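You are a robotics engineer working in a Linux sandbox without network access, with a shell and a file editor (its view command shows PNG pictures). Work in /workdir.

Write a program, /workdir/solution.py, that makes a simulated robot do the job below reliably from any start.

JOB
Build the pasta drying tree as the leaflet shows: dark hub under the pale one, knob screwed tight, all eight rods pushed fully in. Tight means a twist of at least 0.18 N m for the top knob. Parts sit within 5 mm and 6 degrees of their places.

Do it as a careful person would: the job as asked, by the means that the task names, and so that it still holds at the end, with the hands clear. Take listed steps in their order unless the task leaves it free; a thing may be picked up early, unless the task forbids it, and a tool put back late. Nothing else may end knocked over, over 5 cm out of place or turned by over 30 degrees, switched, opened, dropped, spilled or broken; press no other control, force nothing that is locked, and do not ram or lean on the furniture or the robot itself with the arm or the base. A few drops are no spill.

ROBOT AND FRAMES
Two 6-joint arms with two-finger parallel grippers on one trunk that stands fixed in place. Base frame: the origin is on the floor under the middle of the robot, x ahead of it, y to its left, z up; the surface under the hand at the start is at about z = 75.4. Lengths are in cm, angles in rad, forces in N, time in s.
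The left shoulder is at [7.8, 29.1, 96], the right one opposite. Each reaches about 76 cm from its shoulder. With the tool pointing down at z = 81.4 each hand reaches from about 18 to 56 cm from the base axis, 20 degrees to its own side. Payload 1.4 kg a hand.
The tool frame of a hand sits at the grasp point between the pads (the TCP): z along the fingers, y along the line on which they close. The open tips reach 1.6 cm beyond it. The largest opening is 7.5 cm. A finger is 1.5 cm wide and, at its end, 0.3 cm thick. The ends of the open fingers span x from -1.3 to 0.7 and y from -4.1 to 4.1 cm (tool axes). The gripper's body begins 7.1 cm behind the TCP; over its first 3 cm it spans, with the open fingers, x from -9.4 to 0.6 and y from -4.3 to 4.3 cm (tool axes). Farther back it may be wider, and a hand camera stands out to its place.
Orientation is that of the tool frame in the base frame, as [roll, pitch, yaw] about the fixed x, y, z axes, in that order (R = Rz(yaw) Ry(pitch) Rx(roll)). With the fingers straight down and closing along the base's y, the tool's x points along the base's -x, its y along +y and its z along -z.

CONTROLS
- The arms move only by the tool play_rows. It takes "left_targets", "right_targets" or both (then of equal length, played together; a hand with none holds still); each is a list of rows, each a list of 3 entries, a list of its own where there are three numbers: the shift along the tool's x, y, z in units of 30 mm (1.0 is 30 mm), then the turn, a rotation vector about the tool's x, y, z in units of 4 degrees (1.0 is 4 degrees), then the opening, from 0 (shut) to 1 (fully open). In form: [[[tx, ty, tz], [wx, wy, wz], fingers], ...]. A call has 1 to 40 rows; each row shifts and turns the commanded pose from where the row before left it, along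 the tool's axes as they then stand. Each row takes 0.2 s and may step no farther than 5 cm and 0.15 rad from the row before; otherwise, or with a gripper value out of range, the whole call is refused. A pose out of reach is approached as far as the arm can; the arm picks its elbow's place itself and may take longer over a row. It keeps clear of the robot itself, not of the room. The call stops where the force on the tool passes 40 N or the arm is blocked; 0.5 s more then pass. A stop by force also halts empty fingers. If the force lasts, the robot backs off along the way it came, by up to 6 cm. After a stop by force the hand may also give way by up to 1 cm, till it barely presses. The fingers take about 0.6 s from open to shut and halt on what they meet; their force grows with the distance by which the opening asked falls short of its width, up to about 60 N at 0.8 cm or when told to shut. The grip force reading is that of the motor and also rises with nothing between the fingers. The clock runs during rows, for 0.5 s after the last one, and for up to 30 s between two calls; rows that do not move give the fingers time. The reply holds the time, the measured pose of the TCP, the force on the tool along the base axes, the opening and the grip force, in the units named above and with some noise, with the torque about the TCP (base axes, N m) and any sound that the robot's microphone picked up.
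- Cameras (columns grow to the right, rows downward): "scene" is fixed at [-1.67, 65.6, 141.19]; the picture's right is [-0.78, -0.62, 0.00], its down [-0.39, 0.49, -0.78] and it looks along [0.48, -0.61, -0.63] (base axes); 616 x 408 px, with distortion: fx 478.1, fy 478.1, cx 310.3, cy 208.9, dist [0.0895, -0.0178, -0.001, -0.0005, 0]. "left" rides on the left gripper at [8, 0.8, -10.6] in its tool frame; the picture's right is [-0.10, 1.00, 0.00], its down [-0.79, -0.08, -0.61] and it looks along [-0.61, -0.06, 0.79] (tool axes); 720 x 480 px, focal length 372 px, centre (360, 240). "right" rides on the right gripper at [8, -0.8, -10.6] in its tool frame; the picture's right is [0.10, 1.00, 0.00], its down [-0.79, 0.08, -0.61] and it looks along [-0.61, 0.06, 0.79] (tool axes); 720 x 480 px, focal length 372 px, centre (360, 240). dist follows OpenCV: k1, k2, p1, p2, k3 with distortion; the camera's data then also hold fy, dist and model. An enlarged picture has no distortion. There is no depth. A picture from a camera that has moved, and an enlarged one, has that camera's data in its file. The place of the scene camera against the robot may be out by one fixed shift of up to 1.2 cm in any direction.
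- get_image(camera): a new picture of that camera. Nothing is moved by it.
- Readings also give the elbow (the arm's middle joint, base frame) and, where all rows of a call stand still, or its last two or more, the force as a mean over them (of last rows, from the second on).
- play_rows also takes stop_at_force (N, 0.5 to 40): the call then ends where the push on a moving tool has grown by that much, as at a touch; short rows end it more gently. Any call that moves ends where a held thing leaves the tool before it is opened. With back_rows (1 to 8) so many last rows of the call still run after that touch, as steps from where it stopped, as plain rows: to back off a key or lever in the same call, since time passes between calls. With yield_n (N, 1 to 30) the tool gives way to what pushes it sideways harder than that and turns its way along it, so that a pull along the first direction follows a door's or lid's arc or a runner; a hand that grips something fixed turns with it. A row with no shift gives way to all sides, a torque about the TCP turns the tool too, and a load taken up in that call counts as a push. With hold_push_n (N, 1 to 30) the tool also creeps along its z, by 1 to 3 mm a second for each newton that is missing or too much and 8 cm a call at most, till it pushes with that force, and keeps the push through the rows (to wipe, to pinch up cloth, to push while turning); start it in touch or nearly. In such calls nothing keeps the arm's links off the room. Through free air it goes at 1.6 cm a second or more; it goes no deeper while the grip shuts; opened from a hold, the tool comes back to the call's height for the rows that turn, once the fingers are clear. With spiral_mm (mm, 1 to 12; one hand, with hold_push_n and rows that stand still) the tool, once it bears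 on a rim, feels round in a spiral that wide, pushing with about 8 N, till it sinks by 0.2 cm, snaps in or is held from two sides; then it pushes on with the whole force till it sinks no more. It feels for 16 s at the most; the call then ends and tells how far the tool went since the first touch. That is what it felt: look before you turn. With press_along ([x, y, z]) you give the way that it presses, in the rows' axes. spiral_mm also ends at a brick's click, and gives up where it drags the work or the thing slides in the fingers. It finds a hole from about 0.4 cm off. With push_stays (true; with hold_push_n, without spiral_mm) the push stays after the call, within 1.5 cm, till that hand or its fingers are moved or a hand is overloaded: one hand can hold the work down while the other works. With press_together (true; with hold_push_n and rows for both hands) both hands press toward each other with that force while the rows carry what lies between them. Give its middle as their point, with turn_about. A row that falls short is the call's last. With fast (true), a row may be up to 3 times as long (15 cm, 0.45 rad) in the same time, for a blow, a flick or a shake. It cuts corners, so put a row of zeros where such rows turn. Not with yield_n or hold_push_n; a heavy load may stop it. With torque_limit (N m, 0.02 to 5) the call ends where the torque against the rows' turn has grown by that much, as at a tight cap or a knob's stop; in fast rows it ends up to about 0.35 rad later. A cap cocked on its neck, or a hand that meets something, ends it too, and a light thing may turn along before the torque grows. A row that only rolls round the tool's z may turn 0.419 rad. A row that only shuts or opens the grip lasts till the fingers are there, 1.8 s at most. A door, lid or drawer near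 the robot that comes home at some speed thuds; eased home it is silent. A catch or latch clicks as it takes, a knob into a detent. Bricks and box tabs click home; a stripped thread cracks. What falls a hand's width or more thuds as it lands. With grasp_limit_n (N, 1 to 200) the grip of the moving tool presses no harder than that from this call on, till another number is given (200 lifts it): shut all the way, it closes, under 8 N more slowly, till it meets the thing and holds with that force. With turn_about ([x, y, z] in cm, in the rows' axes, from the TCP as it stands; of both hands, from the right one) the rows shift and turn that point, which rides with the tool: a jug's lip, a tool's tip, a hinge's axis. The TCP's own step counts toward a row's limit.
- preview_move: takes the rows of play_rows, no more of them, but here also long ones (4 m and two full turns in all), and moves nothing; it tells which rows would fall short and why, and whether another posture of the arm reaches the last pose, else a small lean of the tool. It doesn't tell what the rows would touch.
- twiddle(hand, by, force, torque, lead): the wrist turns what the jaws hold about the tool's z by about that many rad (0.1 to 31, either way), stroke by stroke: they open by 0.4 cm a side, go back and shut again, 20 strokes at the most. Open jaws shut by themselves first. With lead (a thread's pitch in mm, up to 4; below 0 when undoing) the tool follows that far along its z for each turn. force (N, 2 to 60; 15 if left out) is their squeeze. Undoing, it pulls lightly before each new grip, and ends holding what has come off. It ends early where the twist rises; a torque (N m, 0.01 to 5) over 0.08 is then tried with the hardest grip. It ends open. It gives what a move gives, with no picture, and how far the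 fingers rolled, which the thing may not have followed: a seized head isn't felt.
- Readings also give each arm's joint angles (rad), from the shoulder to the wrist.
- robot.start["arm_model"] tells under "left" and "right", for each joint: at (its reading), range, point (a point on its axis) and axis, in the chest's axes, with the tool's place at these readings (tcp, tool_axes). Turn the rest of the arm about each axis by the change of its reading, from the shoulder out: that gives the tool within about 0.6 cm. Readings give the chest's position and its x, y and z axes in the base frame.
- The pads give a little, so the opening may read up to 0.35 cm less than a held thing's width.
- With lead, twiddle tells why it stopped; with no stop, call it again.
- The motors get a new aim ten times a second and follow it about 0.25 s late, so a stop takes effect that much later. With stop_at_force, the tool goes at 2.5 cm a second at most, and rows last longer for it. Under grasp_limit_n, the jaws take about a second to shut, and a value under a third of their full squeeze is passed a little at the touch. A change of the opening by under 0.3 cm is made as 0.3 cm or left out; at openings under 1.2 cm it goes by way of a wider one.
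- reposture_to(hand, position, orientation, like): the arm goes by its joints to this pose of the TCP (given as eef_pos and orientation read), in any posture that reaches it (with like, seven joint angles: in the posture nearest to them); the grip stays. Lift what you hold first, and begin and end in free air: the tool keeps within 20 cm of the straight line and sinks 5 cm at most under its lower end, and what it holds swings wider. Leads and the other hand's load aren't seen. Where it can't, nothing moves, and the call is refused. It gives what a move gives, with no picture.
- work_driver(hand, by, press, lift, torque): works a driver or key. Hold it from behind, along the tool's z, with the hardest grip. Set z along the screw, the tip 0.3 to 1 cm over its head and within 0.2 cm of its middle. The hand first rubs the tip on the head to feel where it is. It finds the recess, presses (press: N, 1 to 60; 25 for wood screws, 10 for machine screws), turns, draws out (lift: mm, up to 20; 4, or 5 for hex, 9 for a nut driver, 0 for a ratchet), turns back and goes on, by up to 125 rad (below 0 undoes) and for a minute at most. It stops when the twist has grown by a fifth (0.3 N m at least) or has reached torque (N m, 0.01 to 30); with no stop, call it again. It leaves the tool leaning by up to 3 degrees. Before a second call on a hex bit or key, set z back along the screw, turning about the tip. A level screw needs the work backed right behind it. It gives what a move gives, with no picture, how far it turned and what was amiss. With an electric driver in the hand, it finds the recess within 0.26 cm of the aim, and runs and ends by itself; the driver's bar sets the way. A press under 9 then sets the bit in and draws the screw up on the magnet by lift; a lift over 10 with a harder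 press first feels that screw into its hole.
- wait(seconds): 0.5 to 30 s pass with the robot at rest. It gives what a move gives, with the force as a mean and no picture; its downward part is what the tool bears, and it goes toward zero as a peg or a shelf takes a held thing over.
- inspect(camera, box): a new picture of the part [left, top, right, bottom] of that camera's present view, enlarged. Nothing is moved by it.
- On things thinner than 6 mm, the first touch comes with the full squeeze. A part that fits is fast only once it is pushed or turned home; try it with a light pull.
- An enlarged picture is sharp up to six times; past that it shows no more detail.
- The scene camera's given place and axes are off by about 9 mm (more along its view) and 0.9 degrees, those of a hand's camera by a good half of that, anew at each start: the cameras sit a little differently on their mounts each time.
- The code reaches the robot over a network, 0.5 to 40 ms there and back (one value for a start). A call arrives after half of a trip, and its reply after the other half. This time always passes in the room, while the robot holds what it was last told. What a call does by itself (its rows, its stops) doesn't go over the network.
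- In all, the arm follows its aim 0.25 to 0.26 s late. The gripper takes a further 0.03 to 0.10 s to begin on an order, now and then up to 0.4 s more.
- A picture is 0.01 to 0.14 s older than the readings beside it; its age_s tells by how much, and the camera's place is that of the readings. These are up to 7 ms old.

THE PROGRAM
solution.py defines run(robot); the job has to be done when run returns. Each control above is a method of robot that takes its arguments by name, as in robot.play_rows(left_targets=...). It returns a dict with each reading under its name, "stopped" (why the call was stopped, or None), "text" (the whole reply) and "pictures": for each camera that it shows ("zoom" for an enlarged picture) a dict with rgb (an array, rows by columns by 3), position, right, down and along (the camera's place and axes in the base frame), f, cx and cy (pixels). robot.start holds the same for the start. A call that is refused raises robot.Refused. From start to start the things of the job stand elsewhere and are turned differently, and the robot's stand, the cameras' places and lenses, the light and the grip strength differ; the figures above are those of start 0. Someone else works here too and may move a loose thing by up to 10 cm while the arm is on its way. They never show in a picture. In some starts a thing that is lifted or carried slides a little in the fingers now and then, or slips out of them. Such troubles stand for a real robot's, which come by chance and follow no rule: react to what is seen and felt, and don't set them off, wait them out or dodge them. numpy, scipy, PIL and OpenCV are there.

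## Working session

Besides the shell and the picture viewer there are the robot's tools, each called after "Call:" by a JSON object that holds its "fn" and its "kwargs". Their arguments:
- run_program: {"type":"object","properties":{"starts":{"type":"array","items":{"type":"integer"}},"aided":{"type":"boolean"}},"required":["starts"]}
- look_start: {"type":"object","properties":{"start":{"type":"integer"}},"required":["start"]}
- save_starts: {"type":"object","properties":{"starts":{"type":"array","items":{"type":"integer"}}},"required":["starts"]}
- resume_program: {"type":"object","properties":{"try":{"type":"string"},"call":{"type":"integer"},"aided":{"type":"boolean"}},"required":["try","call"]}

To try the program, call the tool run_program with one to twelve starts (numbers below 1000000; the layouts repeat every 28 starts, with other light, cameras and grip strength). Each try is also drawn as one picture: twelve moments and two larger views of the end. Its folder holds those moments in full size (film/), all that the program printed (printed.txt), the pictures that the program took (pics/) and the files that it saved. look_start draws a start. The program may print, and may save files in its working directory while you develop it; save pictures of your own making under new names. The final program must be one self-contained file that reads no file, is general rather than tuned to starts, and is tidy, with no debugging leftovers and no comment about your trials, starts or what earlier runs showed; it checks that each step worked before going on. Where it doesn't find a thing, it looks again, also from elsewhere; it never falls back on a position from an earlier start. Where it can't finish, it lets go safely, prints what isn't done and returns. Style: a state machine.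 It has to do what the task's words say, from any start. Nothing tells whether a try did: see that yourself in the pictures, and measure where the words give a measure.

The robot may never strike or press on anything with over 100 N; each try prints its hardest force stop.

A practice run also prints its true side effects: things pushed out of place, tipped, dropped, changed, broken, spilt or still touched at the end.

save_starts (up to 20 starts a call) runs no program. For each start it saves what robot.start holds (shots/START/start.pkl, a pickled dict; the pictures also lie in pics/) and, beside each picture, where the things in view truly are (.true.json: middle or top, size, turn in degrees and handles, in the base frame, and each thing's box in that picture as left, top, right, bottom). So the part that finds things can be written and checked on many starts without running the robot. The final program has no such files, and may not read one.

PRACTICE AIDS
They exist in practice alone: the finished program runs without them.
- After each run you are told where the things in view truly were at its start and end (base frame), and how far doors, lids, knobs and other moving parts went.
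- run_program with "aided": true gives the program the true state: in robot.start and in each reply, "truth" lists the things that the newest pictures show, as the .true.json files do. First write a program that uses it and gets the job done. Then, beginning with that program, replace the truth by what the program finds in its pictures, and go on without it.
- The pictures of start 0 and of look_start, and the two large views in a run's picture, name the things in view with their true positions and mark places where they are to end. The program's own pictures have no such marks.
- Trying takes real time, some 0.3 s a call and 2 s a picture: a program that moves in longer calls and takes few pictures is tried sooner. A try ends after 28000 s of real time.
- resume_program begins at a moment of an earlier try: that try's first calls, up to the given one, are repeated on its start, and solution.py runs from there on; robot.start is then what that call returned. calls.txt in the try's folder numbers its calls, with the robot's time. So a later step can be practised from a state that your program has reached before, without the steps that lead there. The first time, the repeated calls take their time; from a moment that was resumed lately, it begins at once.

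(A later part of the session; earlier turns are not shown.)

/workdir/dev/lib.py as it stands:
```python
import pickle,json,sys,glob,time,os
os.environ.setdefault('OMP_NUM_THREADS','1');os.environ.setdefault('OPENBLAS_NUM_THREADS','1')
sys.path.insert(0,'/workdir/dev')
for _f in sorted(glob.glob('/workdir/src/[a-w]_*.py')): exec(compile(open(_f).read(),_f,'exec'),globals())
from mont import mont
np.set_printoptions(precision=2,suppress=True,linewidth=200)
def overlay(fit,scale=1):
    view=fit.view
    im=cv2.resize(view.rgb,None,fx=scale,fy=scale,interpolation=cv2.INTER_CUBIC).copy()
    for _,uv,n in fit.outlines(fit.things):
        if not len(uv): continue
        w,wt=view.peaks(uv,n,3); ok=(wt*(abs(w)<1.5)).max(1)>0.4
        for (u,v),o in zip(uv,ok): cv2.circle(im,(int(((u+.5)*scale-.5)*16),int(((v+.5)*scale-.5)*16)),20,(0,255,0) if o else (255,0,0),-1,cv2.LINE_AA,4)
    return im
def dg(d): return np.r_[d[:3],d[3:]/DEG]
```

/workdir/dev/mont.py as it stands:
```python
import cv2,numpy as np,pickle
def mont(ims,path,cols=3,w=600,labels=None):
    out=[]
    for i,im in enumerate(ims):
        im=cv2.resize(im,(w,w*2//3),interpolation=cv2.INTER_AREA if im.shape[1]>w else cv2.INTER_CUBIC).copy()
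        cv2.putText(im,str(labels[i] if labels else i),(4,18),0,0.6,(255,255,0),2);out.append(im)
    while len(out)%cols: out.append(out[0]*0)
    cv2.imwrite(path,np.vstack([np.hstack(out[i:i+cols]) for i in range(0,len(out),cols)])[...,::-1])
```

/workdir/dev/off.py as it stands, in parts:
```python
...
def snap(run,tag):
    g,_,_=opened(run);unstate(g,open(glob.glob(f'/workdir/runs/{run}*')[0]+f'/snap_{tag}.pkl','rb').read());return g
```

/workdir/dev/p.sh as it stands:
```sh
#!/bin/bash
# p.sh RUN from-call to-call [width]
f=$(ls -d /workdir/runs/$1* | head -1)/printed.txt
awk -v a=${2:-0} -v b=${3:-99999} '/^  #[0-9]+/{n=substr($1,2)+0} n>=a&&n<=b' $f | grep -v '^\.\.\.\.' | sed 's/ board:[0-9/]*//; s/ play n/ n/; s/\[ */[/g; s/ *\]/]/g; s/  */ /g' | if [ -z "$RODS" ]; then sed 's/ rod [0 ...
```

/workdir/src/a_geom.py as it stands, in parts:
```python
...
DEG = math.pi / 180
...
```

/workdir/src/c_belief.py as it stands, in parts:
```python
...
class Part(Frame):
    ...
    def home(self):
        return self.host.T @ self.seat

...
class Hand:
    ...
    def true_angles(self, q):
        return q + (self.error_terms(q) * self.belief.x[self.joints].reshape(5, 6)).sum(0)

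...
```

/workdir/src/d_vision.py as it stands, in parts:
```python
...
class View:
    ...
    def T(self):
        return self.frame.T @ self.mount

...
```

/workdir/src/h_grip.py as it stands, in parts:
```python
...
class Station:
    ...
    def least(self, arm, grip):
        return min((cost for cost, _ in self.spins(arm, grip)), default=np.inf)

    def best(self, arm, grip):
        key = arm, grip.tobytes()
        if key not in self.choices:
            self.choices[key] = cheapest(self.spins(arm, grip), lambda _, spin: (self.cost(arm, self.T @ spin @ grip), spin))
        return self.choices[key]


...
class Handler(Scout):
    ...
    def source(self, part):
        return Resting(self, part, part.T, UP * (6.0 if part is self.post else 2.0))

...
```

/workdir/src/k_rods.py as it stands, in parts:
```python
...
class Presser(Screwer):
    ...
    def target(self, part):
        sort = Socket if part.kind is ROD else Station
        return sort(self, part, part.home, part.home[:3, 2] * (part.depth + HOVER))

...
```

```bash
cd /workdir && cat src/f_arm.py src/i_fit.py
```

```text
# ---------------------------------------------------------------- driving the arms

FRICTION = np.array([0.17, 0.33, 0.25, 0.25, 0.27, 0.2]) * DEG
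STIFFNESS = np.array([8000.0, 8000.0, 8000.0, 1000.0, 1000.0, 1000.0])
WIGGLE = (1.5, 1.5, -1.3, -1.3, 0.0)
TREMBLE = (*np.repeat([-2.7, 2.2, -1.8, 1.45, -1.15, 0.85, -0.6], 2), 0.0)


class Trouble(Exception):
    """A step did not work."""


def read_posture(reply, side):
    """The joint angles, sharpened by the finer reading of the tool's pose."""
    q = np.delete(reply[side + "_joint angles"], 2)
    T = pose(Rotation.from_euler("xyz", reply[side + "_orientation"]).as_matrix(), reply[side + "_eef_pos"])
    trust = np.array([0.04, 0.04, 0.04, 0.8, 0.8, 0.8])
    J = jacobian(side, q) * trust[:, None]
    return q + np.linalg.solve(J.T @ J + np.eye(6), J.T @ (trust * offset(fk(side, q), T)))


class Arm(Hand):
    """One arm: what it was last told, how far friction makes its joints trail that, and what it holds."""

    def __init__(self, rig, side):
        super().__init__(rig.belief, side, read_posture(rig.reply, side))
        self.rig, self.aimed, self.opening, self.held = rig, self.q.copy(), 1.0, None
        self.bias = np.zeros(6)
        self.mount = true_mount(side, rig.reply["pictures"][side])
        self.rest = ik(side, pose(aim(0, 25), (27, -31 * SIDE[side], 101)))
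        self.aside = self.rest - (55 * DEG, 0, 0, 0, 0, 0)

    def reading(self, name):
        return np.array(self.rig.reply[f"{self.side}_{name}"])

    def balls(self, q, gap=None):
        hand = hand_balls(round(self.gap if gap is None else gap, 1))
        return np.vstack([placed(self.at(q), hand), arm_balls(self.side, q)])

    def bulk(self, q):
        load = [placed(self.at(q) @ self.held.local, self.held.shape.balls)] if self.held else []
        return np.vstack([self.balls(q)] + load)

    def clearance(self, busy=()):
        """The arm's clearance as a function of its posture: from the other arm too, also at its `busy` postures."""
        other = self.rig.other(self)
        balls = np.vstack([other.balls(other.q)] + [other.balls(q, OPENING) for q in busy])
        read = np.vstack([read_balls(other.side, q) for q in (other.q, *busy)])
        room = self.rig.room([self.held], balls)
        return lambda q: min(room.clearance(self.bulk(q)), own_room(self.side, q) + 1.0,
                             space_between(read_balls(self.side, q), read) + 2.0)

    def rows(self, commands):
        poses = [fk(self.side, q) for q in (self.aimed, *commands)]
        steps = [offset(a, b) for a, b in zip(poses, poses[1:])]
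        return [[(d[:3] / 3).tolist(), (d[3:] / (4 * DEG)).tolist(), self.opening] for d in steps]

    def relax(self, done=False):
        """Commands the arm to be where it is, unless the robot has done so by itself."""
        q, T = self.q.copy(), fk(self.side, self.q)
        if not done:
            self.rig.call("reposture_to", hand=self.side, position=T[:3, 3].tolist(), like=np.insert(q, 2, 0).tolist(),
                          orientation=Rotation.from_matrix(T[:3, :3]).as_euler("xyz").tolist())
        self.aimed = q

    def play(self, commands, **options):
        self.rig.play({self: commands}, **options)

    def strain(self, q, force, point, torque=np.zeros(3)):
        """How far the soft joints have to be commanded beyond q to exert a force at a point and a torque (N cm)."""
        _, points, axes = chain(self.side, self.true_angles(q))
        return (cross(axes, point - apply(self.end_errors()[0], points)) @ force + axes @ torque) / STIFFNESS

    def command(self, q):
        """What holds the arm and its load at q."""
        if self.held is None:
            return q + self.bias
        return q + self.bias + self.strain(q, self.held.kind.weight * UP, apply(self.at(q) @ self.held.local, self.held.kind.middle))

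    def led(self, postures):
        """Commands that lead each moving joint by as much as it will trail."""
        lead, last, commands = np.clip(self.aimed - self.command(self.q), -FRICTION, FRICTION), self.q, []
        for q in postures:
            moves = np.abs(q - last) > 0.1 * DEG
            lead, last = np.where(moves, np.sign(q - last) * FRICTION, lead), np.where(moves, q, last)
            commands.append(self.command(last) + lead)
        return commands

    def shaken(self, command, pattern):
        """A tremble about a command that frees the joints from friction and hardly moves the TCP."""
        J = jacobian(self.side, command)[:3]
        swing = min((FRICTION * (1, *signs) for signs in itertools.product((1, -1), repeat=5)), key=lambda d: norm(J @ d))
        return [command + k * swing for k in pattern]

    def paced(self, corners):
        """Rows along straight lines between postures, slow at both ends."""
        rows = [corners[0]]
        for a, b in zip(corners, corners[1:]):
            t, length = 0.0, travel(a, b)
            while t < length:
                speed = np.abs(jacobian(self.side, rows[-1]) @ (b - a) / length)
                step = min(3.6 / norm(speed[:3]), 0.115 / (norm(speed[3:]) + 1e-9), 6.0)
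                t = min(length, t + min(step, 1.5 + 0.6 * t, 0.7 + 0.5 * (length - t)))
                rows.append(a + (b - a) * t / length)
        return rows[1:] or corners[-1:]

    def postures(self, poses):
        postures = [self.posture(T) for T in poses]
        if any(q is None for q in postures):
            raise Trouble(f"a place is out of the {self.side} arm's reach")
        return postures

    def slide(self, T, step=1.2):
        """Goes to T in a straight line."""
        self.play(self.led(self.postures(between(self.T, T, step))))

    def settle(self, T, point=(0, 0, 0), within=0.15):
        """Comes to rest at T, till that point of the tool's frame is so near its place."""
        for _ in range(3):
            *way, q = self.postures(between(self.T, T))
            self.play([self.command(p) for p in way] + self.shaken(self.command(q), TREMBLE))
            if norm(offset(self.T, T)[:3]) > 0.9:
                raise Trouble(f"something is in the {self.side} hand's way")
            self.bias = self.bias + 0.6 * (q - self.q)
            if norm(apply(self.T, point) - apply(T, point)) < within:
                break

    def go(self, goal):
        """Goes to a posture by a way that keeps clear of everything."""
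        ways = (route(self.q, goal, self.rest, self.clearance(), margin, self.rig.rng) for margin in (2.0, 1.2))
        corners = next(filter(None, ways), None)
        if corners is None:
            raise Trouble(f"no clear way for the {self.side} arm")
        self.bias = self.bias * math.exp(-travel(self.q, goal) / 20)
        self.play(self.led(self.paced(corners)))

    def retire(self, balls=()):
        """Goes to rest, or farther aside where that would be near something or near these balls."""
        self.go(self.rest if self.rig.room([self.held], balls).clearance(self.bulk(self.rest)) > 5 else self.aside)

    def open_to(self, gap):
        self.opening = min(1.0, gap / OPENING)
        self.play([self.aimed])

    def shut(self, newtons=200):
        self.opening = 0.0
        self.play([self.aimed], grasp_limit_n=newtons)


class Rig:
    """The robot with its cameras, and the things that it knows of."""

    def __init__(self, robot):
        self.robot, self.reply, self.belief = robot, robot.start, Belief()
        self.rng, self.failures = self.belief.rng, 0
        self.arms = [Arm(self, side) for side in SIDE]
        self.left, self.right = self.arms
        self.tripod = Frame(self.belief, "scene camera")
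        self.tripod.put(None, given_pose(robot.start["pictures"]["scene"]), 1.0, 0.7)
        self.surroundings = surroundings_shape()
        self.board = Frame(self.belief, "board", board_shape())
        self.base, self.post = Part(self.belief, "base", BASE), Part(self.belief, "post", POST)
        self.hubs = [Part(self.belief, "dark hub", DARK_HUB), Part(self.belief, "pale hub", PALE_HUB)]
        self.knob = Part(self.belief, "knob", KNOB)
        self.rods = [Part(self.belief, f"rod {k + 1}", ROD) for k in range(8)]
        self.parts = [self.base, self.post, *self.hubs, self.knob, *self.rods]

    @property
    def things(self):
        return [t for t in (self.board, *self.parts) if t.known]

    def other(self, arm):
        return self.left if arm is self.right else self.right

    def whim(self):
        """A random cost that makes other choices likely once a step has failed."""
        return 0.4 * min(self.failures, 4) * self.rng.random()

    def call(self, control, **arguments):
        try:
            self.reply = getattr(self.robot, control)(**arguments)
        except self.robot.Refused as refusal:
            raise Trouble(f"the robot refused: {refusal}")
        for arm in self.arms:
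            arm.turn_to(read_posture(self.reply, arm.side))
            arm.gap = float(arm.reading("finger_gap"))

    def spaced(self, commands):
        """The same commands, with more between them where a row would be too long."""
        tracks = {arm: np.array([arm.aimed, *postures]) for arm, postures in commands.items()}
        steps = np.array([[offset(fk(arm.side, a), fk(arm.side, b)) for a, b in zip(track, track[1:])]
                          for arm, track in tracks.items()])
        counts = np.maximum(norm(steps[..., :3]) / 4.5, norm(steps[..., 3:]) / 0.145).max(0).astype(int) + 1
        return {arm: [a + (b - a) * (k + 1) / n for a, b, n in zip(track, track[1:], counts) for k in range(n)]
                for arm, track in tracks.items()}

    def play(self, commands, **options):
        """Plays each arm's list of commanded postures, one a row."""
        commands = self.spaced(commands)
        for i in range(0, max(map(len, commands.values())), 40):
            rows = {arm.side + "_targets": arm.rows(postures[i:i + 40]) for arm, postures in commands.items()}
            self.call("play_rows", **rows, **options)
            for arm, postures in commands.items():
                arm.aimed = postures[i:i + 40][-1]
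            why = self.reply["stopped"] or ("out of reach" in self.reply["text"] and "a place was out of reach")
            if why:
                for arm in commands:
                    arm.relax("commanded pose is now the measured one" in self.reply["text"])
                raise Trouble(f"a move was cut short: {why}")

    def in_reach(self, commands):
        rows = {arm.side + "_targets": arm.rows(postures) for arm, postures in commands.items()}
        return "fall short" not in self.robot.preview_move(**rows)["text"]

    def clutter(self, but):
        return Room([(t.shape, t.T) for t in self.things if t is not but])

    def room(self, but, balls=()):
        shapes = [(t.shape, t.T) for t in self.things if t not in but]
        return Room(shapes + [(self.surroundings, self.board.T)] if shapes else [], balls)

    def view(self, arm, picture=None, around=()):
        """A picture from an arm's camera or (None) the scene's, enlarged around some points if given."""
        name = arm.side if arm else "scene"
        frame, mount = (arm, arm.mount) if arm else (self.tripod, np.eye(4))
        if len(around):
            first = self.robot.start["pictures"][name]
            P, size = apply(inv(frame.T @ mount), around), np.array(first["rgb"].shape[1::-1])
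            uv = ((first["cx"], first["cy"]) + first["f"] * P[:, :2] / np.maximum(P[:, 2:], 1)).clip(0, size)
            half = size * np.clip(((np.ptp(uv, axis=0) + 30) / size).max(), 0.25, 1) / 2
            middle = ((uv.min(0) + uv.max(0)) / 2).clip(half, size - half)
            picture = self.robot.inspect(camera=name, box=[*map(float, middle - half), *map(float, middle + half)])
            picture = picture["pictures"]["zoom"]
        elif picture is None:
            picture = self.robot.get_image(camera=name)["pictures"][name]
        return View(picture, frame, mount, self.arms)


# ---------------------------------------------------------------- fitting one part to another

TOLERATED_DOUBTS = (0.1, 0.13, 0.2)


def patch(T, half, heights):
    """Points round the z axis of T."""
    return apply(T, np.vstack([level(square(half), z) for z in heights]))


class Fitter(Handler):
    """Lines a held part up with its seat, pushes it home and checks how it sits."""

    def tool_for(self, part, height):
        """The tool's pose that has the held part so far out of its seat."""
        return part.home @ shift(z=height) @ inv(part.local)

    def mouth(self, part):
        return part.home @ shift(*part.kind.tip) @ shift(z=part.depth)

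    def dip(self, part):
        """How steeply a camera best looks down on the part's seat, in degrees."""
        return {POST: 35, ROD: 60}.get(part.kind, 0)

    def sway(self, degrees=0.5):
        """Allows for the play of the post in its socket and for a nudge of the base."""
        self.base.loosen((0.1, 0.1, 0), (0, 0, 0.5))
        if self.post.fitted:
            self.post.loosen(0.01, (degrees, degrees, 0.7))

    def spring_back(self):
        """Believes the post upright again, as it is when nothing touches the tree."""
        if self.post.fitted:
            self.post.put(self.base, self.post.seat, (0.03, 0.03, 0.1), (0.3, 0.3, 1.5))
        self.sway()

    def approach(self, arm, part, tolerated):
        """Moves the part's tip to just before the mouth of its seat. Returns whether the cameras agree on that."""
        for _ in range(4):
            goal = self.tool_for(part, part.depth + 0.6)
            arm.settle(goal, apply(part.local, part.kind.tip))
            own, around = self.look(arm, part, part.host, around=[]), patch(self.mouth(part), 2.5, (-4, 5))
            seen = self.look(self.other(arm), part, part.host, around=around)
            if norm(part.doubt()) > TOLERATED_DOUBTS[0] or part not in seen:
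                seen += self.look(None, part, part.host, around=around)
            if part not in seen + own * (tolerated == TOLERATED_DOUBTS[-1]) or part.host not in seen + own:
                break
            if norm(offset(goal, self.tool_for(part, part.depth + 0.6))[:3]) < 0.25:
                return norm(part.doubt()) < tolerated
        return False

    def align(self, arm, part):
        """Lines the part up before its seat; the other hand's camera watches, from another side if doubt remains."""
        helper, seated, tried = self.other(arm), self.tool_for(part, 0.0), []
        busy = arm.postures([seated, self.tool_for(part, part.depth / 2), seated @ shift(z=-STANDOFF)])
        across, found = self.mouth(part)[:3, 3] - (arm.T @ arm.mount)[:3, 3], False
        for tolerated in TOLERATED_DOUBTS:
            with contextlib.suppress(Trouble):
                points = patch(self.mouth(part), 1.5, (-1, 2))
                helper.go(self.vantage(helper, points, 18, self.dip(part), but=tried, busy=busy, across=unit(across)))
                tried.append(helper.T[:3, 3])
            part.loosen((0.08, 0.02, 0.08), (0.2, 0.2 if part.shape.shaft else 3.0, 0.2), np.zeros(3))
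            for eye in (helper, None):
                found |= part.host in self.look(eye, part.host, part, around=patch(self.mouth(part), 3, (-7, 7)))
                ready = found and (part.doubt_of_height() < 0.35 or tolerated == TOLERATED_DOUBTS[-1])
                if ready:
                    break
            if ready and self.approach(arm, part, tolerated):
                return
            across = part.doubt() if ready else part.T[:3, 2]
        raise Trouble(f"the {part.name} could not be lined up")

    def feed(self, arm, part, newtons, step, bottom, until=-0.2):
        """Feeds the part along its seat's axis with up to that much force; caught above the bottom, it feels round."""
        force, probes, aside, home = 0.0, 0, np.zeros(3), part.home
        for _ in range(40):
            height, probe = part.height, 0.3 * (force > 1.5) * (part.height > bottom) * rz(2.4 * probes)[:, 0]
            aside = 0.6 * (aside - (1, 1, 0) * (apply(inv(home), part.tip) - part.kind.tip)).clip(-0.7, 0.7)
            q, = arm.postures([moved(self.tool_for(part, max(height - step, -0.3)), home[:3, :3] @ (aside + probe))])
            arm.play(arm.shaken(arm.command(q) + arm.strain(q, -force * home[:3, 2], part.tip), WIGGLE))
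            stuck, probes = height - part.height < step / 3, probes + probe.any()
            if part.height < until or stuck and force >= newtons and (not probe.any() or probes > 6):
                break
            force = min(newtons, force + 1.5) if stuck else max(0.0, force - 1.5)
        arm.play([arm.command(arm.q)])

    def back_out(self, arm, part):
        """Draws a held part that is at its seat out of it."""
        x, y, z = offset(part.home, part.T)[:3]
        if math.hypot(x, y) < 2.0 and -1.0 < z < part.depth + HOVER - 0.5:
            arm.slide(moved(arm.T, (part.depth + HOVER - z) * part.home[:3, 2]), 0.6)

    def seen_in_seat(self, part):
        """Looks whether the part is in its seat, and how far out of it it stands."""
        height, tried, seen = np.clip(part.height, 0, part.depth) if part.known else 0.5, [], False
        ends = part.shape.corners[:, 2]
        self.spring_back()
        for play in (1.0, 2.0, 2.0):
            if not seen:
                part.put(part.host, part.seat @ shift(z=height), (0.03, 0.03, 0.5), 0.5 * part.kind.turns)
                part.loosen(0, play * (part.kind is ROD), apply(part.seat, part.kind.tip))
            eye, points = None, patch(part.T, 1.8, (ends.min() - 1.0, ends.max() + 0.5))
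            with contextlib.suppress(Trouble):
                eye = self.watch(points, max(19.0, 1.25 * np.ptp(ends)), self.dip(part), but=tried, across=part.T[:3, 2])
                tried.append(eye.T[:3, 3])
            seen |= part in self.look(eye, part.host, part, around=np.vstack([points, patch(self.mouth(part), 4, (-6, 1))]))
            if seen and part.doubt_of_height() < 0.2:
                break
        if not seen:
            part.lose()
        return seen
```

```bash
cd /workdir && cat src/a_geom.py src/c_belief.py
```

```text
import contextlib
import enum
import functools
import itertools
import math

import cv2
import numpy as np
from scipy.linalg import block_diag
from scipy.ndimage import gaussian_filter1d, maximum_filter1d, median_filter, minimum_filter1d
from scipy.sparse.csgraph import dijkstra
from scipy.spatial import ConvexHull
from scipy.spatial.transform import Rotation

# ---------------------------------------------------------------- geometry (cm, rad)

DEG = math.pi / 180
UP = np.array([0.0, 0.0, 1.0])


def rx(a):
    c, s = math.cos(a), math.sin(a)
    return np.array([[1, 0, 0], [0, c, -s], [0, s, c]])


def ry(a):
    c, s = math.cos(a), math.sin(a)
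    return np.array([[c, 0, s], [0, 1, 0], [-s, 0, c]])


def rz(a):
    c, s = math.cos(a), math.sin(a)
    return np.array([[c, -s, 0], [s, c, 0], [0, 0, 1]])


def rot(v):
    return cv2.Rodrigues(np.array(v, float))[0]


def rotvec(R):
    return cv2.Rodrigues(np.array(R, float))[0][:, 0]


def skew(v):
    return np.array([[0, -v[2], v[1]], [v[2], 0, -v[0]], [-v[1], v[0], 0]])


def cross(a, b):
    return a[..., [1, 2, 0]] * b[..., [2, 0, 1]] - a[..., [2, 0, 1]] * b[..., [1, 2, 0]]


def norm(v):
    return np.sqrt(np.square(v).sum(-1))


def unit(v):
    return np.asarray(v, float) / max(norm(v), 1e-9)


def pose(R=None, p=(0, 0, 0)):
    T = np.eye(4)
    if R is not None:
        T[:3, :3] = R
    T[:3, 3] = p
    return T


def shift(x=0.0, y=0.0, z=0.0):
    return pose(p=(x, y, z))


def moved(T, step):
    """T shifted along the base's axes."""
    return pose(T[:3, :3], T[:3, 3] + step)


def inv(T):
    return pose(T[:3, :3].T, -T[:3, :3].T @ T[:3, 3])


def apply(T, points):
    return np.asarray(points) @ T[:3, :3].T + T[:3, 3]


def nudge(T, d):
    """T shifted by d[:3] and turned by d[3:], both along its own axes."""
    return T @ pose(rot(d[3:]), d[:3])


def offset(A, B):
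    """The nudge that takes A to B."""
    D = inv(A) @ B
    return np.concatenate([D[:3, 3], rotvec(D[:3, :3])])


def carry(T):
    """Turns a small nudge of a frame into the nudge of what is fixed to it at T."""
    C = np.zeros((6, 6))
    C[:3, :3] = C[3:, 3:] = T[:3, :3].T
    C[:3, 3:] = -T[:3, :3].T @ skew(T[:3, 3])
    return C


def spread(cm, degrees):
    return np.concatenate([np.ones(3) * cm, np.ones(3) * degrees * DEG])


def grid(x0, x1, y0, y1, step):
    return np.stack(np.meshgrid(np.arange(x0, x1, step), np.arange(y0, y1, step), indexing="ij"), -1).reshape(-1, 2)


def between(A, B, step=1.5, turn=4 * DEG):
    """Poses from just after A to B, on a straight line."""
    d = offset(A, B)
    n = max(1, math.ceil(max(norm(d[:3]) / step, norm(d[3:]) / turn)))
    return [nudge(A, d * k / n) for k in range(1, n + 1)]


# ---------------------------------------------------------------- the arms' kinematics

SIDE = {"left": -1.0, "right": 1.0}
LOW = np.array([-2.58, -1.535, 0.035, -1.535, 0.035, -2.059])
HIGH = np.array([3.01, 2.059, 3.054, 1.535, 3.106, 2.059])
DOWN = np.diag([-1.0, 1.0, -1.0])
WRIST_TO_TCP = np.array([4.4, 0.0, 16.63])
UPPER, FORE, FORE_BEND = 26.4, math.hypot(24.5, 6.0), math.atan2(6.0, 24.5)
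OPENING = 7.5


def aim(azimuth, tilt, roll=0.0):
    """Tool axes, in degrees: pointing down at tilt 0, level along the azimuth at tilt 90."""
    return rz(azimuth * DEG) @ ry(-tilt * DEG) @ DOWN @ rz(roll * DEG)


def chain(side, q):
    """The tool's pose, and a point on each joint's axis with that axis."""
    s = SIDE[side]
    Z = rz(s * q[0])
    foot = np.array([6.0, -30.0 * s, 96.0])
    shoulder = foot + 2.0 * Z[:, 0]
    elbow = shoulder + UPPER * (math.sin(q[1]) * Z[:, 0] + math.cos(q[1]) * UP)
    bend = q[1] + q[2] - FORE_BEND
    fore = elbow + FORE * (math.sin(bend) * Z[:, 0] + math.cos(bend) * UP)
    P = Z @ ry(q[1] + q[2] + q[3] - math.pi)
    wrist = fore - 7.4 * P[:, 2]
    R = P @ rx(-s * (q[4] - math.pi / 2)) @ DOWN @ rz(s * q[5])
    points = np.array([foot, shoulder, elbow, fore, wrist, wrist])
    axes = np.array([s * UP, Z[:, 1], Z[:, 1], Z[:, 1], -s * P[:, 0], s * R[:, 2]])
    return pose(R, wrist + R @ WRIST_TO_TCP), points, axes


def fk(side, q):
    return chain(side, q)[0]


def jacobian(side, q):
    """The tool's nudge for a turn of each joint."""
    T, points, axes = chain(side, q)
    return np.vstack([(cross(axes, T[:3, 3] - points) @ T[:3, :3]).T, (axes @ T[:3, :3]).T])


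def ik(side, T):
    s = SIDE[side]
    wrist = T[:3, 3] - T[:3, :3] @ WRIST_TO_TCP - (6.0, -30.0 * s, 96.0)
    azimuth = math.atan2(wrist[1], wrist[0])
    M = rz(-azimuth) @ T[:3, :3] @ DOWN
    bend = math.asin(max(-1.0, min(1.0, -M[1, 2])))
    pitch = math.atan2(M[0, 2], M[2, 2])
    roll = -math.atan2(M[1, 0], M[1, 1])
    u = math.hypot(wrist[0], wrist[1]) - 2.0 + 7.4 * math.sin(pitch)
    v = wrist[2] + 7.4 * math.cos(pitch)
    c = (u * u + v * v - UPPER ** 2 - FORE ** 2) / (2 * UPPER * FORE)
    if abs(c) > 1:
        return None
    e = math.acos(c)
    q2 = math.atan2(u, v) - math.atan2(FORE * math.sin(e), UPPER + FORE * c)
    q3 = e + FORE_BEND
    q4 = (pitch - q2 - q3) % (2 * math.pi) - math.pi
    return np.array([s * azimuth, q2, q3, q4, math.pi / 2 - s * bend, s * roll])


def leeway(q):
    """How far a posture is from the joints' limits, a stretched elbow and a locked wrist."""
    return min((q - LOW).min(), (HIGH - q).min(), q[2] - FORE_BEND - 0.25, 1.3 - abs(q[4] - math.pi / 2))


def camera_mount(side):
    s = SIDE[side]
    along = unit([-0.609, 0.0595 * s, 0.791])
    right = np.array([0.0975 * s, 0.995, 0.0])
    right = unit(right - along * (along @ right))
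    return pose(np.c_[right, cross(along, right), along], [7.96, -0.77 * s, -10.63])


# ---------------------------------------------------------------- what is believed about where things are


class Belief:
    """One Gaussian over the errors of both arms' readings and of every thing's pose."""

    def __init__(self):
        self.x, self.cov, self.rng = np.zeros(0), np.zeros((0, 0)), np.random.default_rng(1)

    def enrol(self, sigmas):
        slot = slice(len(self.x), len(self.x) + len(sigmas))
        self.x = np.r_[self.x, np.zeros(len(sigmas))]
        self.cov = block_diag(self.cov, np.diag(np.square(sigmas)))
        return slot

    def fade(self, slot, keep, sigmas):
        """Keeps that share of what is known about the slot and adds fresh doubt."""
        self.x[slot] *= keep
        self.cov[slot] *= keep
        self.cov[:, slot] *= keep
        self.cov[slot, slot] += np.diag(np.square(sigmas))

    def variance(self, slope):
        return slope @ self.cov @ slope

    def learn(self, slope, miss, sigma):
        """Takes in one measurement, which is `miss` more than was believed."""
        gain = self.cov @ slope / (self.variance(slope) + sigma ** 2)
        self.x, self.cov = self.x + gain * miss, self.cov - np.outer(gain, self.cov @ slope)


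class Frame:
    """An uncertain pose that rides on its parent frame."""

    def __init__(self, belief, name, shape=None):
        self.belief, self.name, self.shape = belief, name, shape
        self.slot = belief.enrol(np.zeros(6))
        self.parent = self.anchor = None

    def put(self, parent, local, cm, degrees):
        self.parent, self.anchor = parent, local
        self.belief.fade(self.slot, 0.0, spread(cm, degrees))

    def loosen(self, cm, degrees, pivot=None):
        """Allows for a move of about that size: along the frame's own axes, or the parent's about a pivot there."""
        C = np.eye(6) if pivot is None else carry(shift(*pivot * -1) @ self.local)
        self.belief.cov[self.slot, self.slot] += C * spread(cm, degrees) ** 2 @ C.T

    @property
    def known(self):
        return self.anchor is not None and (self.parent is None or self.parent.known)

    @property
    def local(self):
        return nudge(self.anchor, self.belief.x[self.slot])

    @property
    def T(self):
        return self.local if self.parent is None else self.parent.T @ self.local

    def slope(self):
        """The frame's nudge for a change of each of the belief's numbers."""
        J = np.zeros((6, len(self.belief.x))) if self.parent is None else carry(self.local) @ self.parent.slope()
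        J[:, self.slot] += np.eye(6)
        return J


class Part(Frame):
    """A part, and its place (seat) on another part (host), which it enters by `depth` against its own z axis."""

    def __init__(self, belief, name, kind):
        super().__init__(belief, name, kind.shape)
        self.kind, self.fitted, self.last = kind, False, None
        self.host, self.seat, self.depth = None, None, 0.0

    def assign(self, host, seat, depth):
        self.host, self.seat, self.depth = host, seat, depth

    def lose(self):
        """Forgets where the part is, but not where it was last."""
        self.last = self.T if self.known else self.last
        self.anchor, self.fitted = None, False

    @property
    def begun(self):
        return self.known and self.parent is self.host

    @property
    def home(self):
        return self.host.T @ self.seat

    @property
    def height(self):
        """How far the part is out of its seat."""
        return offset(self.home, self.T)[2]

    @property
    def place(self):
        """The part's middle in its parent's frame."""
        return apply(self.local, self.kind.middle)

    @property
    def tip(self):
        return apply(self.T, self.kind.tip)

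    def doubt(self):
        """How unsure the tip's place against the host is, as a step in the sideways direction that is known least."""
        J = carry(shift(*self.kind.tip)) @ (self.slope() - carry(inv(self.host.T) @ self.T) @ self.host.slope())
        values, vectors = np.linalg.eigh(J[:2] @ self.belief.cov @ J[:2].T)
        return self.T[:3, :2] @ vectors[:, 1] * math.sqrt(abs(values[1]))

    def doubt_of_height(self):
        return math.sqrt(abs(self.belief.cov[self.slot, self.slot][2, 2]))

    def hand_over(self, parent, cm, degrees):
        """Lets the part ride on another frame from where it is now."""
        self.put(parent, inv(parent.T) @ self.T, cm, degrees * self.kind.turns)

    def rename_axes(self, spin):
        """Turns the frame by one of the part's symmetries."""
        C, self.anchor = carry(spin), self.local @ spin
        self.belief.x[self.slot] = 0
        self.belief.cov[self.slot] = C @ self.belief.cov[self.slot]
        self.belief.cov[:, self.slot] = self.belief.cov[:, self.slot] @ C.T


class Hand:
    """The true pose of a hand: the joints' readings, corrected for their errors as the cameras show them."""

    MIDDLE = np.array([0.0, 0.6, 1.5, 0.6, 1.57, 0.0])
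    DRIFT = np.array([0.2, 0.25, 0.3, 0.35, 0.35, 0.35]) * DEG
    PLAY = 0.2 * DEG
    known = True
    KILOGRAMS = np.array([[1.0], [0.8], [0.4], [0.7]]) * (np.arange(6) < np.array([[2], [3], [5], [6]]))

    def __init__(self, belief, side, q):
        self.belief, self.side, self.q = belief, side, q
        self.gap, self.slack = OPENING, np.zeros(6)
        zeros, gains = np.array([1.5, 2.5, 3, 3, 3, 4]) * DEG, np.full(6, 0.006)
        sag, play = np.array([0, 0.08, 0.12, 0.4, 0.4, 0.4]) * DEG, np.array([0.15, 0.05, 0.05, 0.05, 0.1, 0.1]) * DEG
        self.joints = belief.enrol(np.r_[zeros, gains, sag, play, self.DRIFT])
        self.ends = belief.enrol(np.r_[spread(0.4, 0.3), spread(0.15, 0.4)])
        self.foot = shift(6.0, -30.0 * SIDE[side], 96.0)

    def turn_to(self, q):
        travel = q - self.q
        self.q, self.slack = q, np.clip(self.slack - travel / self.PLAY, -1, 1)
        keep = math.exp(-norm(travel) / 3 - (norm(travel) / 0.8) ** 2 - 0.001)
        self.belief.fade(slice(self.joints.stop - 6, self.joints.stop), keep, self.DRIFT * math.sqrt(1 - keep ** 2))

    def loosen(self, cm, degrees):
        """Allows for a passing error of the hand's pose of about that size."""
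        J, slot = jacobian(self.side, self.q), slice(self.joints.stop - 6, self.joints.stop)
        back = np.linalg.solve(J.T @ (J / spread(cm, degrees)[:, None] ** 2) + np.eye(6) / (2 * DEG) ** 2, np.eye(6))
        self.belief.cov[slot, slot] += back

    def error_terms(self, q):
        """For each joint: its zero, its gain, the weight that it bears, its play and its drift."""
        T, points, axes = chain(self.side, q)
        arms = np.array([points[2], points[3], points[4], apply(T, (-4.4, 0, -9))])[:, None] - points
        load = 0.098 * (self.KILOGRAMS * (arms[..., 0] * axes[:, 1] - arms[..., 1] * axes[:, 0])).sum(0)
        return np.array([np.ones(6), q - self.MIDDLE, load, self.slack, np.ones(6)])

    def true_angles(self, q):
        return q + (self.error_terms(q) * self.belief.x[self.joints].reshape(5, 6)).sum(0)

    def end_errors(self):
        """How the arm's foot and its tool are off."""
        ends = self.belief.x[self.ends]
        return nudge(self.foot, ends[:6]) @ inv(self.foot), nudge(np.eye(4), ends[6:])

    def at(self, q):
        foot, tool = self.end_errors()
        return foot @ fk(self.side, self.true_angles(q)) @ tool

    def posture(self, T, room=0.0):
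        """The readings at which the hand truly is at T, if it gets there with that much leeway."""
        foot, tool = self.end_errors()
        q = wanted = ik(self.side, inv(foot) @ T @ inv(tool))
        if wanted is None or leeway(wanted) < room - 0.15:
            return None
        for _ in range(2):
            q = q + wanted - self.true_angles(q)
        return q if leeway(q) >= room else None

    @property
    def T(self):
        return self.at(self.q)

    @property
    def shape(self):
        return hand_shape(round(self.gap, 1))

    def slope(self):
        J = np.zeros((6, len(self.belief.x)))
        true = self.true_angles(self.q)
        J[:, self.joints] = np.tile(jacobian(self.side, true), 5) * self.error_terms(self.q).ravel()
        J[:, self.ends] = np.hstack([carry(inv(self.foot) @ fk(self.side, true)), np.eye(6)])
        return J
```

```bash
cd /workdir/dev && cat > t30.py <<'E'
from off import *
import sys
g=snap(sys.argv[1],sys.argv[2]);p=g.part
print(p.name,p.known,p.T[:3,3].round(1),'home',p.home[:3,3].round(1))
for a in g.arms: print(a.side,'joint errs',((a.true_angles(a.q)-a.q)/DEG).round(1))
tg=g.target(p);src=g.source(p)
for a in g.arms:
    for name,st in(('src',src),('tgt',tg)):
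        s=''
        for c,grip in p.kind.grips:
            l=st.least(a,grip);b=st.best(a,grip)[0]
            s+='.' if l==np.inf else 'x' if b==np.inf else str(min(9,int(b)))
        print(a.side.ljust(5),name,s)
E
python3 t30.py 025_start72 98; python3 t30.py 025_start80 105;  python3 t30.py 025_start80 59; python3 t30.py 025_start60 124; python3 t30.py 025_start83 143; cat ../src/j_knob.py ../src/k_rods.py
```

```text
pale hub True [48.5  3.5 81.4] home [ 53.6   8.  103. ]
left joint errs [-0.   0.5  0.7 -3.2 -0.   2.9]
right joint errs [ 0.2  1.2  0.7 -1.1 -0.1  0.3]
left  src ....xxxxxxxxxxxxxxxxxxxxxxxxx................................
left  tgt 000000xxxx................................xxxx000000000000000
right src .............................................................
right tgt 0000000xx.....................................xxxx00000000000
pale hub True [ 62.3 -30.3  79.4] home [ 59.    2.9 103.2]
left joint errs [-0.3  0.3  0.8 -3.2 -0.6  2.6]
right joint errs [ 0.   0.6 -0.3 -1.3  1.3 -0. ]
left  src .............................................................
left  tgt 0000000xx......................................xxx00000000000
right src .............................................................
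right tgt 0000000xx.......................................xxx0000000000
dark hub True [67.6 26.1 79.5] home [ 59.1   2.9 100.4]
left joint errs [-0.3  0.3  1.3 -3.7 -0.3  2.8]
right joint errs [ 0.2  1.1 -0.6 -1.6  1.  -0.4]
left  src xxx......................................1000000xxxxxxxxxxxxx
left  tgt 000000xx......................................xxxx10000000000
right src .............................................................
right tgt 0000001x.........................................xxxx00000000
knob True [ 55.1 -25.6  79. ] home [ 37.1  -2.  106.5]
left joint errs [ 0.  -0.4  0.8  2.3  0.2 -3.1]
right joint errs [ 0.9  0.2  0.2  2.3  2.4 -1.1]
left  src ....................................................................
left  tgt ..................xxx001xx........xx000000000000x...................
right src ..............................................11000000xxxx..000000xx
right tgt ..................xxx000xxx.......x0000000000000x...................
knob True [ 70.3 -12.4  76.7] home [ 53.2   8.2 106.2]
left joint errs [-0.8 -0.5  0.9  0.1 -0.9 -0.1]
right joint errs [ 0.4  0.7 -0.1 -1.   1.2  1. ]
left  src ....................................................................
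left  tgt ..................xxxx..............xx00000000001...................
right src xxxx................................................xxxxxxxxxxxxxxxx
right tgt .......................................x000000000x..................
# ---------------------------------------------------------------- screwing the knob down

TIGHT = 0.3
KNOB_RISE, THREAD_TURNS, MOST_TURNS = 0.6, 6.0, 11.0
ROW_TURN = 7.5


def knob_grip(azimuth, tilt):
    """The tool's pose in the frame of the knob on its stud, in degrees."""
    return pose(rz(azimuth * DEG)) @ pinch(tilt, 0.2, 0.6)


class Screwer(Fitter):
    """Turns the knob stroke by stroke, with the hand swinging round the post."""

    turns = 0.0

    def sweep(self, arm, tilt):
        """The longest clockwise run of grips on the knob that the hand can go through."""
        ahead = math.atan2(*-apply(inv(self.knob.T), arm.foot[:3, 3])[1::-1]) / DEG
        room, gap = self.room([self.knob]), jaw_gap(self.knob)
        grips = [knob_grip(ahead + turn, tilt) for turn in np.arange(130, -131, -ROW_TURN)]
        runs = itertools.groupby(grips, lambda grip: ease(arm, room, [self.knob.T @ grip], gap) < 1.1)
        return max((list(run) for fine, run in runs if fine), key=len, default=[])[:19]

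    def reach_for_knob(self, arm, grip):
        """Stands the open hand before the knob and finds the top of the tree from there."""
        self.stand_before(arm, self.knob, grip)
        self.see_top(arm)

    def see_top(self, arm):
        if not self.look(arm, self.knob, *self.hubs, around=[]):
            raise Trouble("the top of the tree is not where it was")

    def swing(self, arm, grips, newtons=0.0):
        """Takes the hand through these grips on the knob, bearing down with that force."""
        postures = arm.postures([self.knob.T @ grip for grip in grips])
        commands = [c + arm.strain(q, -newtons * UP, self.knob.T[:3, 3]) for c, q in zip(arm.led(postures), postures)]
        arm.play(commands + commands[-1:])

    def stroke(self, arm, grips):
        """Turns the knob through these grips, in short steps near the end. Returns how many it has left over."""
        self.clasp(arm, self.knob, grips[0], 42 if self.turns < THREAD_TURNS + 1.5 else 60)
        left, firm = grips[1:], 0
        while left and firm < 2:
            count = 1 if firm else 2 if self.turns > THREAD_TURNS - 1 else 6
            self.swing(arm, left[:count], 1.5)
            self.turns += len(left[:count]) * ROW_TURN / 360
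            left, firm = left[count:], firm + 1 if arm.reading("torque")[2] > TIGHT else 0
        self.let_go(arm, jaw_gap(self.knob))
        return len(left), firm >= 2

    def screw_down(self):
        sweeps = [(arm, self.sweep(arm, tilt)) for arm in self.arms for tilt in range(46, 92, 6)]
        arm, grips = max(sweeps, key=lambda sweep: len(sweep[1]) - 3 * self.whim())
        if len(grips) < 5:
            raise Trouble("no hand has room to turn the knob")
        self.other(arm).retire()
        now = len(grips) // 2
        self.reach_for_knob(arm, grips[now])
        arm.slide(self.knob.T @ grips[now])
        for count in itertools.count():
            reached = [k for k, grip in enumerate(grips) if arm.posture(self.knob.T @ grip, 0.03) is not None]
            first, last = min(reached + [now]), max(reached + [now])
            self.swing(arm, grips[first:now + 1][::-1])
            left, tight = self.stroke(arm, grips[first:last + 1])
            now = last - left
            if tight or count % 3 == 0 or self.turns > THREAD_TURNS:
                self.base.loosen((0.1, 0.1, 0), (0, 0, 5 if self.turns > THREAD_TURNS - 1 else 0.5))
                height = KNOB_RISE * max(0.0, 1 - self.turns / THREAD_TURNS)
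                self.knob.put(self.post, self.knob.seat @ shift(z=height), (0.02, 0.02, 0.15), 0.5 * self.knob.kind.turns)
                self.sway()
                self.see_top(arm)
            if tight:
                return self.draw_back(arm)
            if self.turns > MOST_TURNS:
                self.turns = 0.0
                raise Trouble("the knob turns and turns")


# ---------------------------------------------------------------- pressing the rods in

HOLES = [pose(rz(k * 90 * DEG)) @ pose(ry(90 * DEG), (HUB_HALF - HOLE_DEPTH + ROD_HALF, 0, 0)) for k in range(4)]
LEAST_PUSH, USUAL_PUSH, MOST_PUSH = 14, 18, 26
UNREAD_GIVE, FINGERTIP_GRIP = 0.045, 1.05


class Socket(Station):
    """A rod's hole. A grip there has to bear the push, and to leave the other hand room to hold the knob against it."""

    def __init__(self, rig, rod, T, lift):
        super().__init__(rig, rod, T, lift)
        self.push = -T[:3, 2], apply(T, rod.kind.tip)
        self.counter = T[:3, 2] * rod.host.seat[2, 3] / rig.knob.seat[2, 3], rig.knob.T[:3, 3]
        self.braces = {arm: sorted(self.knob_holds(rig.other(arm)), key=lambda brace: brace[0]) for arm in rig.arms}

    def burden(self, arm, q, load):
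        """What it costs to exert a (force, point) load for each newton of push, and the posture to command for it."""
        wind = arm.strain(q, *load)
        return np.abs(wind).max() / DEG + cramp(q + USUAL_PUSH * wind) / 2, q + USUAL_PUSH * wind

    def knob_holds(self, holder):
        """For each way to hold the knob: its cost, its grip, the arm's bulk and its bulk as commanded."""
        knob, gap = self.rig.knob, jaw_gap(self.rig.knob)
        room = self.rig.room([self.part, knob], placed(self.T, self.part.shape.balls))
        for grip in itertools.starmap(knob_grip, itertools.product(range(0, 360, 6), range(46, 92, 9))):
            poses = [knob.T @ grip, knob.T @ grip @ shift(z=-STANDOFF)]
            cost = ease(holder, room, poses, gap) + self.rig.whim()
            if cost < np.inf:
                postures = holder.postures(poses)
                burden, wound = self.burden(holder, postures[0], self.counter)
                bulk = np.vstack([holder.balls(q, gap) for q in postures])
                yield cost + burden, (grip, bulk, read_balls(holder.side, wound))

    def brace(self, arm, q):
        """The best (cost, grip) by which the other hand holds the knob while this arm pushes at q."""
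        bulk, read = arm.balls(q, jaw_gap(self.part)), read_balls(arm.side, self.burden(arm, q, self.push)[1])

        def whole_cost(cost, option):
            grip, other_bulk, other_read = option
            space = min(space_between(read, other_read) + 0.5, space_between(bulk, other_bulk) - 1.5)
            return (cost + 0.4 * max(0.0, 2.0 - space), grip) if space > 0 else NOTHING
        return cheapest(self.braces[arm], whole_cost)

    def toll(self, arm, tool, q):
        return self.burden(arm, q, self.push)[0] + self.braces[arm][0][0] if self.braces[arm] else np.inf

    def cost(self, arm, tool):
        cost = super().cost(arm, tool) if norm(apply(inv(self.T), tool[:3, 3])[:2]) < FINGERTIP_GRIP else np.inf
        return cost + self.brace(arm, arm.posture(tool))[0] - self.braces[arm][0][0] if cost < np.inf else cost


class Presser(Screwer):
    """Presses a rod home while the other hand holds the knob, since the tree would tip under the push."""

    push_limit = USUAL_PUSH

    def target(self, part):
        sort = Socket if part.kind is ROD else Station
        return sort(self, part, part.home, part.home[:3, 2] * (part.depth + HOVER))

    def next_rod(self):
        """Gives a loose rod the next hole: those of the dark hub first, far ones before near ones."""
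        used = [rod for rod in self.rods if rod.fitted]
        hub = self.hubs[len(used) // 4]
        holes = [T for T in HOLES if not any(rod.host is hub and np.array_equal(rod.seat, T) for rod in used)]
        hole = max(holes, key=lambda T: (hub.T @ T)[0, 2])
        loose = {rod: rod.T[1, 3] - hub.T[1, 3] if rod.known else 0.0 for rod in self.rods if rod not in used}
        side = (hub.T @ hole)[1, 2] + 0.2 * np.sign(list(loose.values())).sum()
        rod = min(loose, key=lambda rod: (loose[rod] * side <= 0, abs(loose[rod])))
        rod.assign(hub, hole, HOLE_DEPTH)
        return rod

    def squeeze(self, arm, rod, socket):
        """Pushes harder and harder, against the other hand, till the rod is home. Returns how far out it stays."""
        holder = self.other(arm)
        held, start, force, left = holder.q.copy(), holder.T[:3, 3], 0, np.inf

        def ramp(end, rows):
            q, = arm.postures([self.tool_for(rod, rod.height - 0.2 * (end > 0))])
            forces = [*np.linspace(force, end, rows + 1)[1:], end, end]
            return {a: [a.command(p) + f * a.strain(p, *load) for f in forces]
                    for a, p, load in ((arm, q, socket.push), (holder, held, socket.counter))}

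        while force < self.push_limit and self.in_reach(ramp(force + 2, 3)):
            self.play(ramp(force + 2, 3))
            force, before, yielded = force + 2, left, holder.T[:3, 3] - start
            left = rod.height + yielded @ socket.push[0] + UNREAD_GIVE * force
            if norm(yielded) > 1.8 or force >= LEAST_PUSH + 6 * self.failures and left < 0.4 and before - left < 0.08:
                break
        self.play(ramp(0, force // 2 + 2))
        return left

    def press(self, arm, rod):
        holder, socket = self.other(arm), self.target(rod)
        _, grip = socket.brace(arm, arm.postures([self.tool_for(rod, 0.0)])[0])
        if grip is None:
            raise Trouble("the other hand has no room to hold the knob")
        self.feed(arm, rod, 1.5, 0.5, rod.depth, until=0.75)
        self.sway(1.5)
        self.reach_for_knob(holder, grip)
        self.clasp(holder, self.knob, grip)
        self.sway()
        self.see_top(holder)
        left = self.squeeze(arm, rod, socket)
        if left > 0.4:
            self.push_limit = MOST_PUSH
        if left > 1.2:
            self.back_out(arm, rod)
            raise Trouble(f"the {rod.name} does not go into its hole")
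        self.let_go(holder, jaw_gap(self.knob))
        self.release(arm, rod.host, 0.1, 1)
        self.draw_back(holder)
```

```bash
cd /workdir && dev/p.sh 025_start67 0 6 220; dev/p.sh 025_start67 40 83 200 | grep -v "^ #[0-9]* t"; for s in 56 58 60 64 67 72 73 80 82 83; do echo $s; dev/p.sh 025_start$s 0 6 120 | grep "> spot"; done
```

```text
== SURVEY None call 0 t0 wall 0
 #1 t1.5 L repo n0 p[30.56 30.03 102.78] F[0. -0.2 0.2] M[-0.02 0.01 0.] g7.5 0 
 #2 t2.2 R repo n0 p[22.55 -49.76 102.76] F[-0.5 -0.2 -0.5] M[-0.03 -0.03 -0.02] g7.5 0 
 #3 t4.5 L n9 p[26.97 31.01 101.03] F[1. -0.5 1.] M[-0.02 0.06 -0.01] g7.5 0 
 #4 t7.3 R n11 p[27.07 -30.95 101.] F[-0.7 -2.4 -1.7] M[0.02 -0.01 0.06] g7.5 0 
 #43 look right f586 hand[0.06 0.02 0.02 0.13 0.05 -0.3] base:94/95 post:141/150 knob:8/22 | base[0.07 0.04 0.07 0.27 0.12 -0.47] post[0.07 0.03 -0.01 0.36 0.26 -0.55]
> seen_in_seat post True h -0.01+-0.11 T:post[38.0,-7.0,92.0]y-90t0 base[38.0,-7.0,78.9]y-90t0
the post is in its place
== LOCATE dark hub call 43 t96 wall 210
== GRASP dark hub call 43 t96 wall 210
 #46 look right f372 hand[-0.08 0.1 -0.07 -0.13 -0.32 0.15] dark hub:33/76 | dark hub(NO)[-0.5 -0.31 -0.63 -0.44 1.86 2.03]
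!! TROUBLE GRASP the dark hub is not where it was
GRASP: the dark hub is not where it was
== RECOVER dark hub call 46 t101 wall 218 T:post[38.0,-7.0,92.0]y-90t0 dark[47.0,16.0,78.0]y-90t0 pale[47.0,25.5,78.0]y-90t0 knob[52.6,-31.3,78.2]y-58t0 base[38.0,-7.0,78.9]y-90t0
 #52 look left f817 hand[-0.03 -0.12 -0.06 0.16 -0.08 0.1] base:63/74 knob:20/43 | base[-0. 0.24 -0.15 0.1 0.05 0.16]
== LOCATE dark hub call 52 t109 wall 229
 #53 look left f372 hand[0. -0.01 0.03 0.01 -0.02 0.] base:22/30 knob:11/18 | 
> spot dark hub False 
 #54 look right f372 hand[-0.02 0.01 -0.05 -0.04 -0.02 0.03] base:76/89 post:101/103 pale hub:29/45 | 
> spot dark hub False 
 #55 look scene f549 hand[0.03 0.03 0.01 0.01 -0.02 -0.01] base:8/10 post:12/20 pale hub:5/26 knob:4/6 | 
 #55 look scene f549 hand[0.02 0. 0. 0. -0.01 0.] base:8/10 post:12/20 dark hub:11/23 pale hub:5/26 | dark hub[-0.2 -0.15 0.12 -1.82 6.58 -3.56]
> spot dark hub True [45.73 14.66 79.46] z[0.02 0.99 -0.12]
 #57 look left f372 hand[-0.02 0.17 -0.03 -0.66 -0.2 0.15] base:28/35 dark hub:46/94 knob:7/29 | 
> spot dark hub False 
 #60 look right f372 hand[-0.09 -0.01 0.13 0.06 -0.06 0.04] base:33/35 | 
> spot dark hub False 
 #62 look right f372 hand[0.04 0.03 0.17 -0.09 0.41 0.04] | 
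> spot dark hub False 
 #64 look right f372 hand[-0.05 -0. 0.02 -0.08 0.03 0.18] base:26/26 post:6/6 | 
> spot dark hub False 
 #66 look right f372 hand[-0.1 0.01 0.02 -0.02 -0.21 -0.] base:86/108 post:53/55 pale hub:16/55 | 
> spot dark hub False 
 #68 look right f372 hand[0.02 0.06 0.04 -0.42 0.07 -0.06] pale hub:9/62 | 
> spot dark hub False 
 #70 look right f372 hand[-0.05 -0. 0.05 0.07 -0.06 0.05] base:137/148 post:39/41 pale hub:13/68 knob:4/9 | 
> spot dark hub False 
 #72 look left f372 hand[0.02 0.18 0.08 -0.38 0.3 0.05] base:70/70 post:22/24 | 
> spot dark hub False 
 #74 look left f372 hand[-0.08 0.07 0.17 -0.61 -0.36 0.18] base:129/138 post:10/10 pale hub:6/24 knob:3/13 | 
> spot dark hub False 
 #76 look left f372 hand[0.02 -0.07 -0.07 0.12 0. 0.09] base:26/26 knob:7/16 | 
> spot dark hub False 
 #78 look left f372 hand[-0.07 -0. 0.04 -0.24 -0.08 -0.06] base:69/75 post:44/46 knob:8/20 | 
> spot dark hub False 
 #80 look left f372 hand[-0.12 -0.19 -0. 0.25 -0.19 -0.05] knob:12/20 | 
> spot dark hub False 
 #82 look left f372 hand[-0.08 -0.12 0. 0.3 -0.39 -0.1] base:32/34 knob:6/12 | 
> spot dark hub False 
!! TROUBLE LOCATE the dark hub is nowhere to be seen
LOCATE: the dark hub is nowhere to be seen
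== RECOVER dark hub call 82 t175 wall 342 T:post[38.0,-7.0,92.0]y-90t0 dark[47.0,16.0,78.0]y-90t0 pale[47.0,25.5,78.0]y-90t0 knob[52.6,-31.3,78.2]y-58t0 base[38.0,-7.0,78.9]y-90t0
56
58
60
64
67
72
73
80
82
83
```

```bash
cd /workdir && cat dev/m.py && python3 dev/m.py 025_start67 45 60 3 600
```

```text
import sys,glob,cv2
sys.path.insert(0,'/workdir/dev')
from mont import mont
# m.py run first last [cols] [w]: montage of overlays
run=glob.glob(f'/workdir/runs/{sys.argv[1]}*')[0];a,b=int(sys.argv[2]),int(sys.argv[3])
fs=[f for f in sorted(glob.glob(run+'/v*.jpg')) if a<=int(f.split('/')[-1][1:5])<=b]
mont([cv2.imread(f)[...,::-1] for f in fs],'/tmp/a.jpg',cols=int(sys.argv[4]) if len(sys.argv)>4 else 4,w=int(sys.argv[5]) if len(sys.argv)>5 else 480,labels=[f.split('/')[-1][1:7] for f in fs])
```

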